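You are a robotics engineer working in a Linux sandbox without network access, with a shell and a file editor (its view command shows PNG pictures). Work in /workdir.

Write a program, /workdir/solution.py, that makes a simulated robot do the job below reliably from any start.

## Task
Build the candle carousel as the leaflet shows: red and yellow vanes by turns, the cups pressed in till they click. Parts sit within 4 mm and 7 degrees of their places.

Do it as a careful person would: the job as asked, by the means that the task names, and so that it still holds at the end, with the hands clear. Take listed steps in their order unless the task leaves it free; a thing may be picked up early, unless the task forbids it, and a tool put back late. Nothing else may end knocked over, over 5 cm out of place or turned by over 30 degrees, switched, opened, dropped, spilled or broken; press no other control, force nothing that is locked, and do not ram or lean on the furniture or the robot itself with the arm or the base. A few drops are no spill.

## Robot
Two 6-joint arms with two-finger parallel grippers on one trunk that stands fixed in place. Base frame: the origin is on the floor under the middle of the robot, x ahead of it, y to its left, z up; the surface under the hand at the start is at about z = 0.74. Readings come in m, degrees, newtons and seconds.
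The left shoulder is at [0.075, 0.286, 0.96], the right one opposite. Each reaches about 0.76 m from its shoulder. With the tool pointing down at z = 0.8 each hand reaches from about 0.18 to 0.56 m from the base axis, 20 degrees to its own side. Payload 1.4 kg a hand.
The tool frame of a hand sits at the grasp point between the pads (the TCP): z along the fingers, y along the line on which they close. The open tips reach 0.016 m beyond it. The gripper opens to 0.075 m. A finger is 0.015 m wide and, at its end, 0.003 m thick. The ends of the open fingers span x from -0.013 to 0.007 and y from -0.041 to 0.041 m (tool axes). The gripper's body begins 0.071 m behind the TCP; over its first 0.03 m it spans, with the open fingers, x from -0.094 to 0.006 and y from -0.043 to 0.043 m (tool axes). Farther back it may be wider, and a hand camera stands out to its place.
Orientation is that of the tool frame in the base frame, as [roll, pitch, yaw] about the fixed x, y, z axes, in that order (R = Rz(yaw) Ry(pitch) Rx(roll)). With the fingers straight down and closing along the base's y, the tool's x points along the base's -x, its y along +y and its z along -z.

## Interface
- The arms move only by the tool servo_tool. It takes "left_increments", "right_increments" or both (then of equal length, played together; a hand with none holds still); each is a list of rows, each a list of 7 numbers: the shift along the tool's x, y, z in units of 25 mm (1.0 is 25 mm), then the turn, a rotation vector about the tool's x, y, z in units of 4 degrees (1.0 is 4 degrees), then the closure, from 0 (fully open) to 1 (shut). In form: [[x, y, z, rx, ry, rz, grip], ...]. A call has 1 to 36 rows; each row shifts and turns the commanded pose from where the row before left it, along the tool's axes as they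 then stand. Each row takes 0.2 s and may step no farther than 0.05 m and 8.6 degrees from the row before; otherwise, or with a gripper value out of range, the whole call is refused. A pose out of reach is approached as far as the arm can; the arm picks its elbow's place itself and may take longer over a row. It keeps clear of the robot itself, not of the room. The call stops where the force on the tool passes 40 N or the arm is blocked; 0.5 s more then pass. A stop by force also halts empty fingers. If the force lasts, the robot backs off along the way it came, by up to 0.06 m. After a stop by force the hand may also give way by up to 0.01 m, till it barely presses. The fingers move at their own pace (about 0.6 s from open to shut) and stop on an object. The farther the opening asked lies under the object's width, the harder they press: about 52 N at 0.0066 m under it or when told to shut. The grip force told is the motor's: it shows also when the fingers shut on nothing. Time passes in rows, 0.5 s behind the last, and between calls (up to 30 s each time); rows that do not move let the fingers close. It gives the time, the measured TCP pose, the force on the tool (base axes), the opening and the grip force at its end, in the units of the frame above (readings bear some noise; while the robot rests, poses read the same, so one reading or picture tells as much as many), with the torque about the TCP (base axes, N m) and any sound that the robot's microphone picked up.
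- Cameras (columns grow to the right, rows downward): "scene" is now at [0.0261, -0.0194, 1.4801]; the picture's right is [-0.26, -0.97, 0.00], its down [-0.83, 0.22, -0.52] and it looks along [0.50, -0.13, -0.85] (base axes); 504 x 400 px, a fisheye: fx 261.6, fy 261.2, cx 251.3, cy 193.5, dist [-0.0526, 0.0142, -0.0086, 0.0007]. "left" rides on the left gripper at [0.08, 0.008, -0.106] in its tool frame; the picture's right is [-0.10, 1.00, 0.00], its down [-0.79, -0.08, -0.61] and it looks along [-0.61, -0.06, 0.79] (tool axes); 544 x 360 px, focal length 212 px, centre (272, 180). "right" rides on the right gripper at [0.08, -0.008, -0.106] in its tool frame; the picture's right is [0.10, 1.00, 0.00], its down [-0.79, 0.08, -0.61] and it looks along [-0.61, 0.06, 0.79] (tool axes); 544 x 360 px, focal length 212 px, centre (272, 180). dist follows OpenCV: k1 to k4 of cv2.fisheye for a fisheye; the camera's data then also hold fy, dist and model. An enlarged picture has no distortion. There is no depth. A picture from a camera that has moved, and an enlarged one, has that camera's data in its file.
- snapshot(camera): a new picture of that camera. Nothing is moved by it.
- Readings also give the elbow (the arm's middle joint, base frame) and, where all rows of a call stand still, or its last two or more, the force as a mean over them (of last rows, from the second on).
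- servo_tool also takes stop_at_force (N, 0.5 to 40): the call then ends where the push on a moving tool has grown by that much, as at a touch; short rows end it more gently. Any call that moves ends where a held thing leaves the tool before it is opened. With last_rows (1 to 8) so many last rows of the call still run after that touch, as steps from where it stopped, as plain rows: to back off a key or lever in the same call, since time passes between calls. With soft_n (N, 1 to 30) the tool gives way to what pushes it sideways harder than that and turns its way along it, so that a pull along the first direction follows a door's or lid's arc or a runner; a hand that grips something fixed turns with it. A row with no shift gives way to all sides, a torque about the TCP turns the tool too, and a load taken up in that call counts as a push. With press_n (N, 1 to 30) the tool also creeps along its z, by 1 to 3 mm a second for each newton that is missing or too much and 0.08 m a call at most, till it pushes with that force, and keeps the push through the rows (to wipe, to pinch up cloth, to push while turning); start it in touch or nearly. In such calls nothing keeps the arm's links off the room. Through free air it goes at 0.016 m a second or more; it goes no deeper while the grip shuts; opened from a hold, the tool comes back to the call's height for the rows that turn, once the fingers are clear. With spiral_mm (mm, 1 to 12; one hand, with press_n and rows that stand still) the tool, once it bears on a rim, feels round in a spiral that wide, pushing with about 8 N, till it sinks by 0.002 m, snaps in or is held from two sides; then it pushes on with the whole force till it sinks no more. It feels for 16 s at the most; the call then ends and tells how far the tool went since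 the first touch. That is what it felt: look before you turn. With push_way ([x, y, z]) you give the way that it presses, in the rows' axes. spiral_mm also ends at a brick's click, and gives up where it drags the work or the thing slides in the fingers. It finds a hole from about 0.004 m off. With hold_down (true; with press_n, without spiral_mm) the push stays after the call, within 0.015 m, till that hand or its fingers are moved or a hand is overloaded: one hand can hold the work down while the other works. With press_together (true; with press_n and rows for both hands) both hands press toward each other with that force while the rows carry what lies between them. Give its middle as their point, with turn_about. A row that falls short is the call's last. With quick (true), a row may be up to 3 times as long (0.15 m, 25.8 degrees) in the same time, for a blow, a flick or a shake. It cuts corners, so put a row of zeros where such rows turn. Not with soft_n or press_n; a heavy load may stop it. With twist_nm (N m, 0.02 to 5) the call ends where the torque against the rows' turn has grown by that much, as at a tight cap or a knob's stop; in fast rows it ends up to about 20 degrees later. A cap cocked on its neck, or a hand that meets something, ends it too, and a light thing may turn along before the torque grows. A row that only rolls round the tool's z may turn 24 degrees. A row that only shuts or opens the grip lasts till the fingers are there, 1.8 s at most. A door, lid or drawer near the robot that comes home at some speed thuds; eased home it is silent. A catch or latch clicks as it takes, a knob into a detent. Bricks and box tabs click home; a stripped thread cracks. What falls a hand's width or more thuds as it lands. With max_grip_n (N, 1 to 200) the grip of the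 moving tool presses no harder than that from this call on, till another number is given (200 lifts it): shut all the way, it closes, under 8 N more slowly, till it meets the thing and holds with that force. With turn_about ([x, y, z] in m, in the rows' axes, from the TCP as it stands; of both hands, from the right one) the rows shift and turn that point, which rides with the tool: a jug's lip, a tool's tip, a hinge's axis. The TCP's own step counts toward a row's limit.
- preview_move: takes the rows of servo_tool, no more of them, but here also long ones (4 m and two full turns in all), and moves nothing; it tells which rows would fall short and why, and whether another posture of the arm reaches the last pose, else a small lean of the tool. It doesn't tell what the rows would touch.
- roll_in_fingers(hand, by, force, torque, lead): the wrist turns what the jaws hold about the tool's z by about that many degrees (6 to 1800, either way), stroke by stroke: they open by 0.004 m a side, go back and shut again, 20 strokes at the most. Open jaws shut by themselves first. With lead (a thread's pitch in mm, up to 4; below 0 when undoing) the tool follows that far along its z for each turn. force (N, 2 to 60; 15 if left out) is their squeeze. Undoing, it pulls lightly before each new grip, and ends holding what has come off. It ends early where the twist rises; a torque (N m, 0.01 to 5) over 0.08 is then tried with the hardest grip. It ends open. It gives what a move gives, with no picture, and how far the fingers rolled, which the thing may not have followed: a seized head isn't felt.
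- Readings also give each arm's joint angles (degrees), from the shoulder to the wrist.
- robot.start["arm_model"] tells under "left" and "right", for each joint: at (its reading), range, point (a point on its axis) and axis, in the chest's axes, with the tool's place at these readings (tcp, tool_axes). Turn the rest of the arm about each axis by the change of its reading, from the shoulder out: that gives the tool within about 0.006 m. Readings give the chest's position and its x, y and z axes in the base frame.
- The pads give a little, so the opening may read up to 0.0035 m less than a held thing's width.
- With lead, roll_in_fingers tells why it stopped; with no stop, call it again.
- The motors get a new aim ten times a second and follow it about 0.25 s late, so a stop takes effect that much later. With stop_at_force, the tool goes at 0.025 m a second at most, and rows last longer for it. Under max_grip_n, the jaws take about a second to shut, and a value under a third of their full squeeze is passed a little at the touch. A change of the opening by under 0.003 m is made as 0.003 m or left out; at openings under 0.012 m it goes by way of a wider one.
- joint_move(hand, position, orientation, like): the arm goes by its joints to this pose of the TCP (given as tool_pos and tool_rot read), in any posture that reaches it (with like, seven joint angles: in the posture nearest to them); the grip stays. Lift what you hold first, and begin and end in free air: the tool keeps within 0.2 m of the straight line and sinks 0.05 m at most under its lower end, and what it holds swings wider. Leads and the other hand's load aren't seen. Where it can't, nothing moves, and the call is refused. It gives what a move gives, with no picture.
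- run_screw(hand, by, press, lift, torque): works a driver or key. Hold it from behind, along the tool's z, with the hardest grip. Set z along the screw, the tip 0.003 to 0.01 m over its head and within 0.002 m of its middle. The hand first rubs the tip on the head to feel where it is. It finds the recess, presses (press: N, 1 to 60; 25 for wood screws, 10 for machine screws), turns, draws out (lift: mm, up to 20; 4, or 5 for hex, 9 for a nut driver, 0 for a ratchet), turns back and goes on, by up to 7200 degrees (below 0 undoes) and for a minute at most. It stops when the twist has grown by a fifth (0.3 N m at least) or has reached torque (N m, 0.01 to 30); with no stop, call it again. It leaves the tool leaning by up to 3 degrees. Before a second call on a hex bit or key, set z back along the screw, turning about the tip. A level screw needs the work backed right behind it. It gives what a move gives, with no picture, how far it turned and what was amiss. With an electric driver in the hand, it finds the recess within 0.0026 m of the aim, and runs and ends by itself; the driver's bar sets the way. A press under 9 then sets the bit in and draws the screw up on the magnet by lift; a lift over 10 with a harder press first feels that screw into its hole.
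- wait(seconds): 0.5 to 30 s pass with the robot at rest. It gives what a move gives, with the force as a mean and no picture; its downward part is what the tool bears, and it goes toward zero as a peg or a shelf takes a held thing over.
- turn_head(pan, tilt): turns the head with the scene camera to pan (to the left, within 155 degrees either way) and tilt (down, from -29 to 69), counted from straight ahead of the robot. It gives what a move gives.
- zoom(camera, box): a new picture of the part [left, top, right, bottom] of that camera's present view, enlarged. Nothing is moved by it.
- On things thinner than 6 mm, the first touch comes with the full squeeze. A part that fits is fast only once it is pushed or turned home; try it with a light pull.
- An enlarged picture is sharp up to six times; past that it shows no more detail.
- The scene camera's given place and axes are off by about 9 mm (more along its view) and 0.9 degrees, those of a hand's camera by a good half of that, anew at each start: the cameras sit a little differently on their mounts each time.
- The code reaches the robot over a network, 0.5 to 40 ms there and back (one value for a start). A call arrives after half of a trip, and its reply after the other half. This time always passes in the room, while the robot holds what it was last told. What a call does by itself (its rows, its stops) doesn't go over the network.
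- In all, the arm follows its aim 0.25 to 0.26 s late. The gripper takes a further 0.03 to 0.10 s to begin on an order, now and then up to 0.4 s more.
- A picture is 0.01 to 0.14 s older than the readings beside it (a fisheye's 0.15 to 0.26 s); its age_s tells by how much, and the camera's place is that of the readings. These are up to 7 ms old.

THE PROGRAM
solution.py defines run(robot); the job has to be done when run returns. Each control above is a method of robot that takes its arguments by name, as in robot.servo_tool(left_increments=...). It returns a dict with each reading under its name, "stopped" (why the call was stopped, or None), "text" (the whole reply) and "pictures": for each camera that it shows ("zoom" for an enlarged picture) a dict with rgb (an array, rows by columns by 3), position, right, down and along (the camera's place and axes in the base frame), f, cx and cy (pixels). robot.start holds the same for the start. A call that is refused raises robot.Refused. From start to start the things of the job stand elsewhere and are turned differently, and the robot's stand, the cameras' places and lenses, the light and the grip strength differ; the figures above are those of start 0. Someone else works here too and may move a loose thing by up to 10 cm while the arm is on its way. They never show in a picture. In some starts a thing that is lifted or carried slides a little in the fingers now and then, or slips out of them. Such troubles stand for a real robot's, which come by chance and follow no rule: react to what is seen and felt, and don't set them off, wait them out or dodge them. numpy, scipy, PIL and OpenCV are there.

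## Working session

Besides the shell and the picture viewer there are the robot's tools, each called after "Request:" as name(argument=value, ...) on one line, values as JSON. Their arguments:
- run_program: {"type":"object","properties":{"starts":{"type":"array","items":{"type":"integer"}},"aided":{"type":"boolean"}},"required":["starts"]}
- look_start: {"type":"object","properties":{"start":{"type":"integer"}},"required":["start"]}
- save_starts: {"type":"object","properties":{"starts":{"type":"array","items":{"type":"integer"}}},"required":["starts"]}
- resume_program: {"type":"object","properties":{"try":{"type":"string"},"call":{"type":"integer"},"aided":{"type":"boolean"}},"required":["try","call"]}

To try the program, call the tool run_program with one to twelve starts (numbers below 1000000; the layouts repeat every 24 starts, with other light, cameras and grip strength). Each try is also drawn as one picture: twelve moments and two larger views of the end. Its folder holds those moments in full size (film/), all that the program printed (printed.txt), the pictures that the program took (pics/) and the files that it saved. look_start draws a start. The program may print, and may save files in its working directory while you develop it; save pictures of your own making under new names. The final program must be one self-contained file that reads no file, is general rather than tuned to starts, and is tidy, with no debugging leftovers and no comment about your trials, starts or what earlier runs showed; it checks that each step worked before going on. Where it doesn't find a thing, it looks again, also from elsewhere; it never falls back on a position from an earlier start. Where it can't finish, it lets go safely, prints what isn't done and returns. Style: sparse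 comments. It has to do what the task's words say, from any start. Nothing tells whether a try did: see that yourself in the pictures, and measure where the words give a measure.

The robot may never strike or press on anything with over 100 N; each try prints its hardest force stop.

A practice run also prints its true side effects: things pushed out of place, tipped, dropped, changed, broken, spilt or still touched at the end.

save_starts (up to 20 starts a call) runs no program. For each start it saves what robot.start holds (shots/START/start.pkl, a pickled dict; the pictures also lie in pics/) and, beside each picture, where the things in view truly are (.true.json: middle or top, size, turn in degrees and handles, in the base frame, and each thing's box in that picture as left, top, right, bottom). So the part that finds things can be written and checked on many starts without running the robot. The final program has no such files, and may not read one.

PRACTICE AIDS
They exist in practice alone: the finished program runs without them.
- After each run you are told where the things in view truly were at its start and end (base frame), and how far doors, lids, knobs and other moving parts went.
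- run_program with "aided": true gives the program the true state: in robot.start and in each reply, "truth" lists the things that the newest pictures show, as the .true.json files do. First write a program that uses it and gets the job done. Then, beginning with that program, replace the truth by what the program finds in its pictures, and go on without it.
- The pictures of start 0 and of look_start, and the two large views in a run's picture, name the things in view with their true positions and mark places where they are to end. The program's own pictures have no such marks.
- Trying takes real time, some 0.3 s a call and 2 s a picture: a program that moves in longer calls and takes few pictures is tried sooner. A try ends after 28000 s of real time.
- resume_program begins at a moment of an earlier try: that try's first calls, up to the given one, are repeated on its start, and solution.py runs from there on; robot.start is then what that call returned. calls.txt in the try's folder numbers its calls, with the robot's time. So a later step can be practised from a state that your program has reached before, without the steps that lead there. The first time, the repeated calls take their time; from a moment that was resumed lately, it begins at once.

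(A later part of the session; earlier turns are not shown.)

View /tmp/m.png

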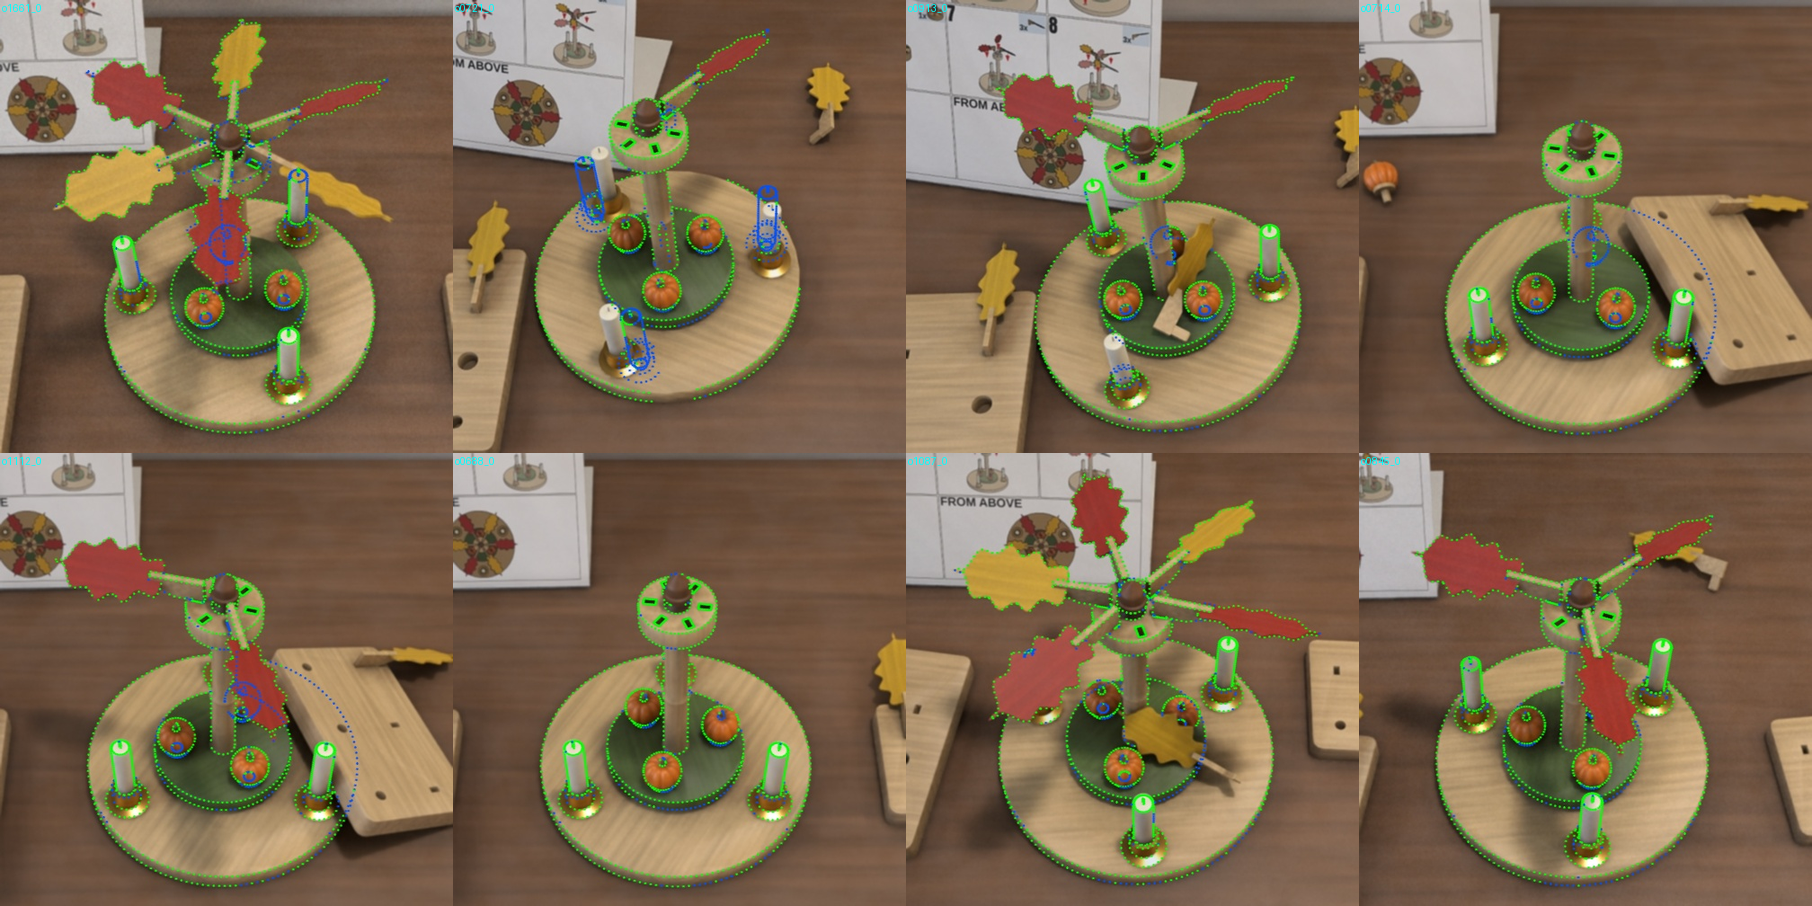

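```bash
cd /workdir; wc -l src/*.py; cat src/a_geom.py src/b_parts.py
```

```text
   304 src/a_geom.py
   128 src/b_parts.py
   217 src/c_fit.py
   131 src/d_arm.py
   162 src/e_world.py
   289 src/f_motion.py
   118 src/g_cell.py
   390 src/h_find.py
   236 src/i_look.py
   417 src/j_grips.py
   268 src/k_moves.py
   140 src/l_job.py
  2800 total
"""Builds the candle carousel: turntable, pumpkins, cups, candles, hub, red vanes, yellow vanes."""
import collections
import contextlib
import functools
import itertools

import cv2
import numpy as np
from scipy.sparse.csgraph import dijkstra
from scipy.spatial.distance import cdist
from scipy.spatial.transform import Rotation

MM = 1e-3
TABLE_Z = 0.74
UP = np.array([0.0, 0.0, 1.0])
HANDS = ("left", "right")


# ---------------------------------------------------------------- rigid motions

def unit(v):
    v = np.asarray(v, float)
    return v / (np.linalg.norm(v, axis=-1, keepdims=True) + 1e-12)


def cross(a, b):
    a, b = np.asarray(a), np.asarray(b)
    return a[..., [1, 2, 0]] * b[..., [2, 0, 1]] - a[..., [2, 0, 1]] * b[..., [1, 2, 0]]


def skew(v):
    return np.array([[0, -v[2], v[1]], [v[2], 0, -v[0]], [-v[1], v[0], 0.0]])


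def exp_rot(v):
    return cv2.Rodrigues(np.array(v, float))[0]


def log_rot(R):
    v = 0.5 * np.array([R[2, 1] - R[1, 2], R[0, 2] - R[2, 0], R[1, 0] - R[0, 1]])
    s, c = np.linalg.norm(v), 0.5 * (np.trace(R) - 1)
    if c < -0.9:
        return Rotation.from_matrix(R).as_rotvec()
    return v * (np.arctan2(s, c) / s if s > 1e-9 else 1.0)


def frame(p=(0, 0, 0), R=None):
    T = np.eye(4)
    T[:3, 3] = p
    if R is not None:
        T[:3, :3] = R
    return T


def turn(axis, degrees):
    axis = np.eye(3)["xyz".index(axis)] if isinstance(axis, str) else unit(axis)
    return frame(R=exp_rot(axis * np.radians(degrees)))


def shift(x=0.0, y=0.0, z=0.0):
    return frame((x, y, z))


def inv(T):
    return frame(-T[:3, :3].T @ T[:3, 3], T[:3, :3].T)


def apply(T, P):
    return np.asarray(P) @ T[:3, :3].T + T[:3, 3]


def nudge(T, d):
    """T shifted by d[:3] and turned about its own origin by d[3:], both in the outer axes."""
    return frame(T[:3, 3] + d[:3], exp_rot(d[3:]) @ T[:3, :3])


def gap(A, B):
    """The nudge that takes B to A."""
    return np.concatenate([A[:3, 3] - B[:3, 3], log_rot(A[:3, :3] @ B[:3, :3].T)])


def angle(a, b):
    return float(np.degrees(np.arccos(np.clip(unit(a) @ unit(b), -1, 1))))


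def swing(a, b):
    """The shortest rotation that takes direction a to direction b."""
    axis = cross(unit(a), unit(b))
    if np.linalg.norm(axis) < 1e-9:
        axis = cross(a, [0.48, 0.6, 0.64])
    return exp_rot(unit(axis) * np.radians(angle(a, b)))


def heading(v):
    return float(np.degrees(np.arctan2(v[1], v[0])))


def wrap(degrees, period=360.0):
    return (degrees + period / 2) % period - period / 2


def spread(mm, degrees):
    """Information matrix of a pose known to so many mm and degrees."""
    s = np.concatenate([np.broadcast_to(mm, 3) * MM, np.radians(np.broadcast_to(degrees, 3))])
    return np.diag(1 / s ** 2)


# ---------------------------------------------------------------- solids

class Outline:
    """Signed distance to a plane polygon, from a table."""

    def __init__(self, polygon):
        self.lo = polygon.min(0) - 0.004
        self.hi = polygon.max(0) + 0.004
        self.cell = max(0.2 * MM, (self.hi - self.lo).max() / 700)
        mask = np.zeros(np.ceil((self.hi - self.lo) / self.cell).astype(int)[::-1] + 2, np.uint8)
        cv2.fillPoly(mask, [np.round((polygon - self.lo) / self.cell * 16).astype(np.int32)], 1, shift=4)
        self.table = self.cell * (cv2.distanceTransform(1 - mask, cv2.DIST_L2, 5)
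                                  - cv2.distanceTransform(mask, cv2.DIST_L2, 5) + mask)

    def __call__(self, x, y):
        cx, cy = np.clip(x, self.lo[0], self.hi[0]), np.clip(y, self.lo[1], self.hi[1])
        d = self.table[((cy - self.lo[1]) / self.cell + 0.5).astype(int), ((cx - self.lo[0]) / self.cell + 0.5).astype(int)]
        out = np.hypot(x - cx, y - cy)
        return np.where(out > 0, np.maximum(np.hypot(out, d), out + 0.004), d)


class Solid:
    """Vertices, and edges with the normals of their two faces; a sharp edge shows also inside the silhouette."""
    outline, rough = None, 0.15 * MM

    def finish(self, paint, vertices, edges, first, second, sharp, place=None):
        self.paint = paint
        self.place = np.eye(4) if place is None else place
        self.back = inv(self.place)
        R = self.place[:3, :3]
        self.vertices = apply(self.place, vertices)
        self.edges, self.sharp = np.array(edges), np.array(sharp, bool)
        self.first, self.second = np.array(first) @ R.T, np.array(second) @ R.T

    def seen_edges(self, eye):
        """Edges that face the eye, and for those on the silhouette the outward normal."""
        ray = eye - self.vertices[self.edges].mean(1)
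        a, b = (self.first * ray).sum(1) > 0, (self.second * ray).sum(1) > 0
        keep = (a != b) | (self.sharp & a)
        return np.nonzero(keep)[0], ((self.first + self.second) * (a != b)[:, None])[keep]

    def skin(self, spacing):
        ends = self.vertices[self.edges]
        n = int(np.linalg.norm(ends[:, 1] - ends[:, 0], axis=1).max() / spacing * 2) + 2
        t = np.linspace(0, 1, n)[:, None, None]
        P = (ends[:, 0] * (1 - t) + ends[:, 1] * t).reshape(-1, 3)
        return P[np.unique(np.round(P / spacing).astype(int), axis=0, return_index=True)[1]]


class Lathe(Solid):
    """A profile of (radius, height, sharp) in mm, from the axis below to the axis above, true to `rough` mm."""

    def __init__(self, paint, profile, sides=48, rough=0.15):
        profile, self.rough = np.array(profile, float), rough * MM
        self.profile = p = profile[:, :2] * MM
        step = np.diff(p, axis=0)
        normal = unit(np.c_[step[:, 1], -step[:, 0]])
        phi = np.arange(sides) * 2 * np.pi / sides

        def around(rz, at):
            return np.c_[rz[0] * np.cos(at), rz[0] * np.sin(at), np.full(sides, rz[1])]

        k, half = np.arange(sides), np.pi / sides
        edges, first, second, sharp = [], [], [], []
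        for i in range(len(p) - 1):
            edges.append(np.c_[i * sides + k, (i + 1) * sides + k])
            first.append(around(normal[i], phi - half))
            second.append(around(normal[i], phi + half))
            sharp += [False] * sides
            if i:
                edges.append(np.c_[i * sides + k, i * sides + (k + 1) % sides])
                first.append(around(normal[i - 1], phi + half))
                second.append(around(normal[i], phi + half))
                sharp += [profile[i, 2] > 0] * sides
        self.finish(paint, np.vstack([around(rz, phi) for rz in p]), np.vstack(edges), np.vstack(first),
                    np.vstack(second), sharp)

    def distance(self, P):
        if self.outline is None:
            self.outline = Outline(np.vstack([self.profile, self.profile[::-1] * [-1, 1]]))
        return self.outline(np.hypot(P[..., 0], P[..., 1]), P[..., 2])


class Plate(Solid):
    """An anticlockwise polygon in mm with a thickness, set at a place."""

    def __init__(self, paint, polygon, thickness, place=None, sharp=True):
        self.polygon = p = np.array(polygon, float) * MM
        self.half = thickness * MM / 2
        n = len(p)
        step = np.roll(p, -1, 0) - p
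        side = unit(np.c_[step[:, 1], -step[:, 0], np.zeros(n)])
        before, top = np.roll(side, 1, 0), np.tile(UP, (n, 1))
        k = np.arange(n)
        corners = (side * before).sum(1) < 0.5
        self.finish(paint, np.vstack([np.c_[p, np.full(n, z)] for z in (-self.half, self.half)]),
                    np.vstack([np.c_[k, (k + 1) % n], n + np.c_[k, (k + 1) % n], np.c_[k, k + n]]),
                    np.vstack([side, side, side]), np.vstack([-top, top, before]),
                    np.concatenate([np.full(2 * n, sharp), corners & sharp]), place)

    def distance(self, P):
        if self.outline is None:
            self.outline = Outline(self.polygon)
        P = apply(self.back, P)
        a, b = self.outline(P[..., 0], P[..., 1]), np.abs(P[..., 2]) - self.half
        return np.hypot(np.maximum(a, 0), np.maximum(b, 0)) + np.minimum(np.maximum(a, b), 0)


class Finger(Solid):
    """Sections of (z, front x, back x, thickness) in mm from root to tip; the inner face lies at y = side * inner."""

    def __init__(self, sections, inner, side):
        self.sections, self.inner, self.side = np.array(sections, float) * MM, inner, side
        rings = np.array([[(xf, inner, z), (xf, inner + t, z), (xb, inner + t, z), (xb, inner, z)]
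                          for z, xf, xb, t in self.sections])
        faces = unit(cross(np.roll(rings, -1, 1)[:-1] - rings[:-1], rings[1:] - rings[:-1]))
        faces = np.concatenate([faces, np.tile(UP, (1, 4, 1))])
        edges, first, second = [], [], []
        for i, k in itertools.product(range(len(rings) - 1), range(4)):
            edges += [(4 * i + k, 4 * i + 4 + k), (4 * i + 4 + k, 4 * i + 4 + (k + 1) % 4)]
            first += [faces[i, k]] * 2
            second += [faces[i, k - 1], faces[i + 1, k]]
        flip = np.array([1, side, 1])
        self.finish("hand", rings.reshape(-1, 3) * flip, edges, first * flip, second * flip, [False] * len(edges))

    def distance(self, P):
        x, y, z = P[..., 0], P[..., 1] * self.side - self.inner, P[..., 2]
        front, back, thick = (np.interp(z, self.sections[:, 0], self.sections[:, i]) for i in (1, 2, 3))
        d = np.array([np.maximum(x - front, 0.7 * (back - x)), np.maximum(-y, 0.93 * (y - thick)),
                      np.maximum(z - self.sections[-1, 0], self.sections[0, 0] - z)])
        return np.sqrt((np.maximum(d, 0) ** 2).sum(0)) + np.minimum(d.max(0), 0)


class Mouths(Solid):
    """Rims of holes in a top face, as anticlockwise polygons in mm."""

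    def __init__(self, polygons, z):
        n = len(polygons[0])
        k = np.arange(n)
        self.vertices = np.vstack([np.c_[p, np.full(n, z)] for p in polygons]) * MM
        self.edges = np.vstack([i * n + np.c_[k, (k + 1) % n] for i in range(len(polygons))])
        self.paint = "hole"

    def seen_edges(self, eye):
        keep = np.nonzero(unit(eye - self.vertices[self.edges[:, 0]])[:, 2] > 0.2)[0]
        step = self.vertices[self.edges[keep, 1]] - self.vertices[self.edges[keep, 0]]
        return keep, cross(step, UP)


class Shape:
    def __init__(self, solids, mouths=()):
        self.solids = list(solids)
        self.drawn = self.solids + list(mouths)
        corners = np.vstack([s.vertices for s in self.solids])
        self.centre = (corners.min(0) + corners.max(0)) / 2
        self.half = (corners.max(0) - corners.min(0)) / 2
        self.radius = np.linalg.norm(corners - self.centre, axis=1).max()
        self.skins = {}

    def distance(self, P):
        return np.min([s.distance(P) for s in self.solids], axis=0)

    def skin(self, spacing):
        if spacing not in self.skins:
            self.skins[spacing] = np.vstack([s.skin(spacing) for s in self.solids])
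        return self.skins[spacing]

    def blocks(self, eye, P, skip=1.5 * MM, depth=0.25 * MM):
        """Which points are hidden from the eye by this shape."""
        length = np.linalg.norm(eye - P, axis=1)
        ray = (eye - P) / length[:, None]
        mid = ((self.centre - P) * ray).sum(1)
        half = np.sqrt(np.maximum(self.radius ** 2 - ((self.centre - P) ** 2).sum(1) + mid ** 2, 0))
        t, end = np.maximum(mid - half, skip), np.minimum(mid + half, length)
        hidden = np.zeros(len(P), bool)
        live = np.nonzero(t < end)[0]
        for step in range(40):
            if not len(live):
                break
            d = self.distance(P[live] + ray[live] * t[live, None])
            hidden[live[d < -depth]] = True
            t[live] += np.maximum(d, (0.8 + 0.06 * step) * MM)
            live = live[(d >= -depth) & (t[live] < end[live])]
        return hidden


def circle(x, y, r, sides=24):
    phi = np.arange(sides) * 2 * np.pi / sides
    return np.c_[x + r * np.cos(phi), y + r * np.sin(phi)]


def oblong(x, y, length, width):
    return np.array([[-1, -1], [1, -1], [1, 1], [-1, 1]]) * [length / 2, width / 2] + [x, y]


def ring_of(polygon, count):
    return [polygon @ turn("z", 360 * i / count)[:2, :2].T for i in range(count)]


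# ---------------------------------------------------------------- the kit, in mm; a part's origin is its foot

def rounded(length, width, r):
    corners = ((1, 1), (-1, 1), (-1, -1), (1, -1))
    return np.vstack([circle(sx * (length / 2 - r), sy * (width / 2 - r), r, 16)[np.arange(4 * i, 4 * i + 5) % 16]
                      for i, (sx, sy) in enumerate(corners)])


def board(length, width, holes, radius):
    return Shape([Plate("wood", rounded(length, width, 9.5), 20, shift(z=0.01))],
                 [Mouths([circle(holes, y, radius) for y in (-75, 0, 75)], 20)])


def row_of(x, z):
    return [shift(x * MM, y * MM, z * MM) for y in (-75, 0, 75)]


def around(x, z, count):
    return [turn("z", 360 * i / count) @ shift(x * MM, 0, z * MM) for i in range(count)]


LEAF_SIDE = [(0, 7.8), (1.2, 12), (3, 13.8), (5.5, 14.1), (10, 12.7), (14.5, 11.6), (17.5, 12.6), (21, 17.2), (23.5, 21),
             (26, 21.9), (29, 20.3), (33, 17.5), (36.5, 17.2), (40, 19.7), (43, 22.7), (45.5, 23.9), (48, 22.9),
             (52, 18.9), (56, 16), (60, 16.2), (65, 17.7), (68, 17.3), (71, 13.8), (74.5, 6), (78, 0.9), (82, 1.1)]
LEAF = shift(26.6 * MM, 0, 27.2 * MM) @ turn("x", -30.5)


def vane(colour):
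    stem = [(-3.8, 0), (3.8, 0), (4.6, 0.9), (4.6, 14.2), (18.2, 14.2), (36, 23.1), (36, 30.8), (-5.9, 30.9), (-5.9, 14.2),
            (-4.6, 14.2), (-4.6, 0.9)]
    leaf = [(x, -y) for x, y in LEAF_SIDE] + [(85.6, 0)] + LEAF_SIDE[::-1]
    return Shape([Plate("wood", stem, 4.8, turn("x", 90)), Plate(colour, leaf, 1.5, LEAF, sharp=False)])


BASE = Shape([Lathe("wood", [(0, 3, 0), (122, 3, 0), (122, 20, 1), (0, 20, 0)], 96),
              Lathe("metal", [(0, 20, 0), (8.15, 20, 1), (8.15, 23.4, 1), (2.8, 23.4, 0), (2.8, 91, 0), (0.8, 98, 0),
                              (0, 98, 0)], 24)],
             [Mouths(ring_of(circle(96.1, 0, 5.5), 3), 20)])
TURNTABLE = Shape([Lathe("green", [(0, 0, 0), (61, 0, 1), (61, 12, 1), (0, 12, 0)]),
                   Lathe("wood", [(0, 12, 0), (10.6, 12, 1), (10.3, 87, 0), (11.6, 95, 0), (10.3, 101, 0), (10, 159.3, 0),
                                  (8.5, 164, 0), (11, 170.3, 0), (11, 175.2, 1), (6, 175.2, 1), (6, 189.3, 0), (4.8, 191.2, 1),
                                  (0, 191.2, 0)], rough=0.25)],
                  [Mouths(ring_of(circle(41, 0, 4.7), 3), 12)])
PUMPKIN = Shape([Lathe("orange", [(0, 15, 0), (10, 15, 0), (12.9, 17, 0), (15.2, 21, 0), (16.3, 25, 0), (16.3, 29, 0),
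                                  (15.6, 33, 0), (13.4, 37, 0), (10.5, 39.4, 0), (7, 40, 0), (0, 38, 0)], 24, 0.7),
                 Lathe("wood", [(0, 0, 0), (3.2, 0, 0), (4, 1, 0), (4, 11.2, 0), (11, 11.2, 1), (11, 15.2, 1), (0, 15.2, 0)]),
                 Lathe("stalk", [(0, 38, 0), (2.9, 39, 0), (1.7, 45, 0), (0, 48, 0)], 12, 1.2)])
CUP = Shape([Lathe("brass", [(0, 0, 0), (4.2, 0, 0), (5, 1.2, 0), (5, 11, 0), (16.7, 11, 0), (19, 13.6, 1), (12, 15.6, 1),
                             (12, 34.6, 1), (9.3, 34.6, 1), (8.35, 33.6, 1), (8.35, 18.6, 1), (0, 18.6, 0)])])
CANDLE = Shape([Lathe("wax", [(0, 0, 0), (7.2, 0, 0), (8, 1, 0), (8, 72.5, 0), (7.2, 73.7, 1), (0, 74, 0)], 32),
                Lathe("wick", [(0, 74, 0), (0.6, 74, 0), (0.6, 82, 0), (0, 82, 0)], 6)])
HUB = Shape([Lathe("wood", [(0, 0, 0), (29, 0, 0), (29, 16.6, 1), (0, 16.6, 0)]),
             Lathe("dark", [(0, 16.6, 0), (9.6, 16.6, 1), (7, 21, 0), (10.9, 26, 0), (10.9, 30, 0), (9, 31, 0),
                            (8.4, 39.7, 0), (0.3, 48, 0), (0, 48, 0)], 24, 0.3)],
            [Mouths(ring_of(oblong(20.6, 0, 9.3, 5.3), 6), 16.6)])
LEAFLET = Shape([Plate("paper", [(0, 0), (175, 0), (175, 260), (148, 260)], 424, turn("x", 90))])
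BOARDS = {board(200, 220, -75, 5.3): {"cup": row_of(-75, 9.5), "candle": row_of(-17, 6), "vane": row_of(36, 6)},
          board(120, 200, -34.6, 4.2): {"pumpkin": row_of(-34.6, 9.3), "vane": row_of(27, 6)}}


class Kind:
    """`paint` finds it, in a patch of at least `area` mm2 about `spot`. It lies at one of the `rests`, given as roll and
    pitch, or near one of the `leanings`; a turn by `period` about its axis doesn't show."""

    def __init__(self, name, shape, count, paint, area, spot, rests, leanings, period=None):
        self.name, self.shape, self.count, self.paint, self.area = name, shape, count, paint, area
        self.spot, self.period, self.family = np.array(spot) * MM, period, name.split()[-1]
        self.rests, self.leanings = ([r if np.ndim(r) else (r, 0) for r in rolls] for rolls in (rests, leanings))


VANE_LIES = ([(41, 10.5), (53, 6)],
             [(0, 0), (25, 5), (85, 5), (120, 0), (150, 0), (180, 0), (-144, 0), (-90, 0), (-45, 10), (30, -15), (60, -15),
              (100, -15), (-120, -15), (-170, -15)])
KINDS = {k.name: k for k in (
    Kind("turntable", TURNTABLE, 1, "green", 2500, (0, 0, 12), (0, 106), (), 120),
    Kind("pumpkin", PUMPKIN, 3, "orange", 250, (0, 0, 28), (0, 72), (100, 138)),
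    Kind("cup", CUP, 3, "brass", 200, (0, 0, 19), (0, 42, 108, 180), (25, 75)),
    Kind("candle", CANDLE, 3, "white", 150, (0, 0, 55), (0, 90), (75, 105)),
    Kind("hub", HUB, 1, "wood", 700, (0, 0, 14), (0, 90, 132), (), 60),
    Kind("red vane", vane("red"), 3, "red", 200, (68, 0, 28), *VANE_LIES),
    Kind("yellow vane", vane("yellow"), 3, "yellow", 200, (68, 0, 28), *VANE_LIES))}

FINGER = [(-30, 9.1, -37.2, 12.8), (-13.2, 8.5, -27.3, 6.5), (16, 6.8, -6, 2.55)]
FINGER_ROOT = [(-70, 9, -94, 28), (-58, 8.5, -88, 24), (-48, 8.5, -62, 20)]
FULL_OPENING = 0.075


def fingers(opening, whole=False):
    return Shape([Finger(FINGER_ROOT * whole + FINGER, opening / 2 + 0.7 * MM, side) for side in (1, -1)])


# ---------------------------------------------------------------- colours

WOOD_RGB, TABLE_RGB = np.array([200, 168, 124]), np.array([128, 97, 76])
# From pale to deep, as log(red / green) and log(green / blue), and the width of that band.
TINTS = {"wood": (0.13, 0.24, 0.25, 0.55, 0.06), "yellow": (0.17, 0.5, 0.28, 1.35, 0.065),
         "orange": (0.45, 0.44, 0.76, 1.42, 0.1), "red": (0.42, 0.0, 1.25, 0.25, 0.12),
         "green": (-0.05, 0.25, -0.16, 0.65, 0.08), "brass": (0.15, 0.6, 0.6, 1.7, 0.17),
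         "white": (0.0, 0.02, 0.08, 0.15, 0.06), "wax": (0.0, 0.02, 0.18, 0.27, 0.05),
         "paper": (-0.02, -0.08, 0.04, 0.02, 0.07), "stalk": (0.15, 0.3, 0.4, 0.5, 0.1)}


def tint(paint, rgb, slack=1.0):
    """How well the colours pass for that paint, from 0 to 1."""
    u0, v0, u1, v1, width = TINTS[paint]
    c = np.log(rgb + 4)
    u, v, du, dv = c[..., 0] - c[..., 1] - u0, c[..., 1] - c[..., 2] - v0, u1 - u0, v1 - v0
    t = np.clip((u * du + v * dv) / (du * du + dv * dv), 0, 1)
    return 1 / (1 + (((u - t * du) ** 2 + (v - t * dv) ** 2) / (slack * width) ** 2) ** 2)


def plausible(paint, inner, outer, rim):
    """How likely an edge with these colours on its two sides is one of that paint."""
    if paint == "hole":
        return (inner.sum(-1) < 0.85 * outer.sum(-1)) * 1.0
    if paint == "hand":
        grey = np.abs(inner[..., 0] - inner[..., 2]) < 15 + 0.25 * inner[..., 0]
        return np.where(inner.sum(-1) < outer.sum(-1), 1.0, 0.3) * np.where(grey, 1.0, 0.3)
    if paint not in TINTS:
        return np.ones(inner.shape[:2])
    mine, beyond = tint(paint, inner, 1.3), tint(paint, outer)
    if paint == "brass":
        mine = np.maximum(mine, inner[..., 0] > 225)
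    if paint == "wood":
        return 0.35 + 0.65 * np.where(rim, mine, np.maximum(mine, beyond))
    return (0.15 + 0.85 * np.where(rim, mine, np.maximum(mine, beyond))) * (1 - 0.4 * beyond * rim)
```

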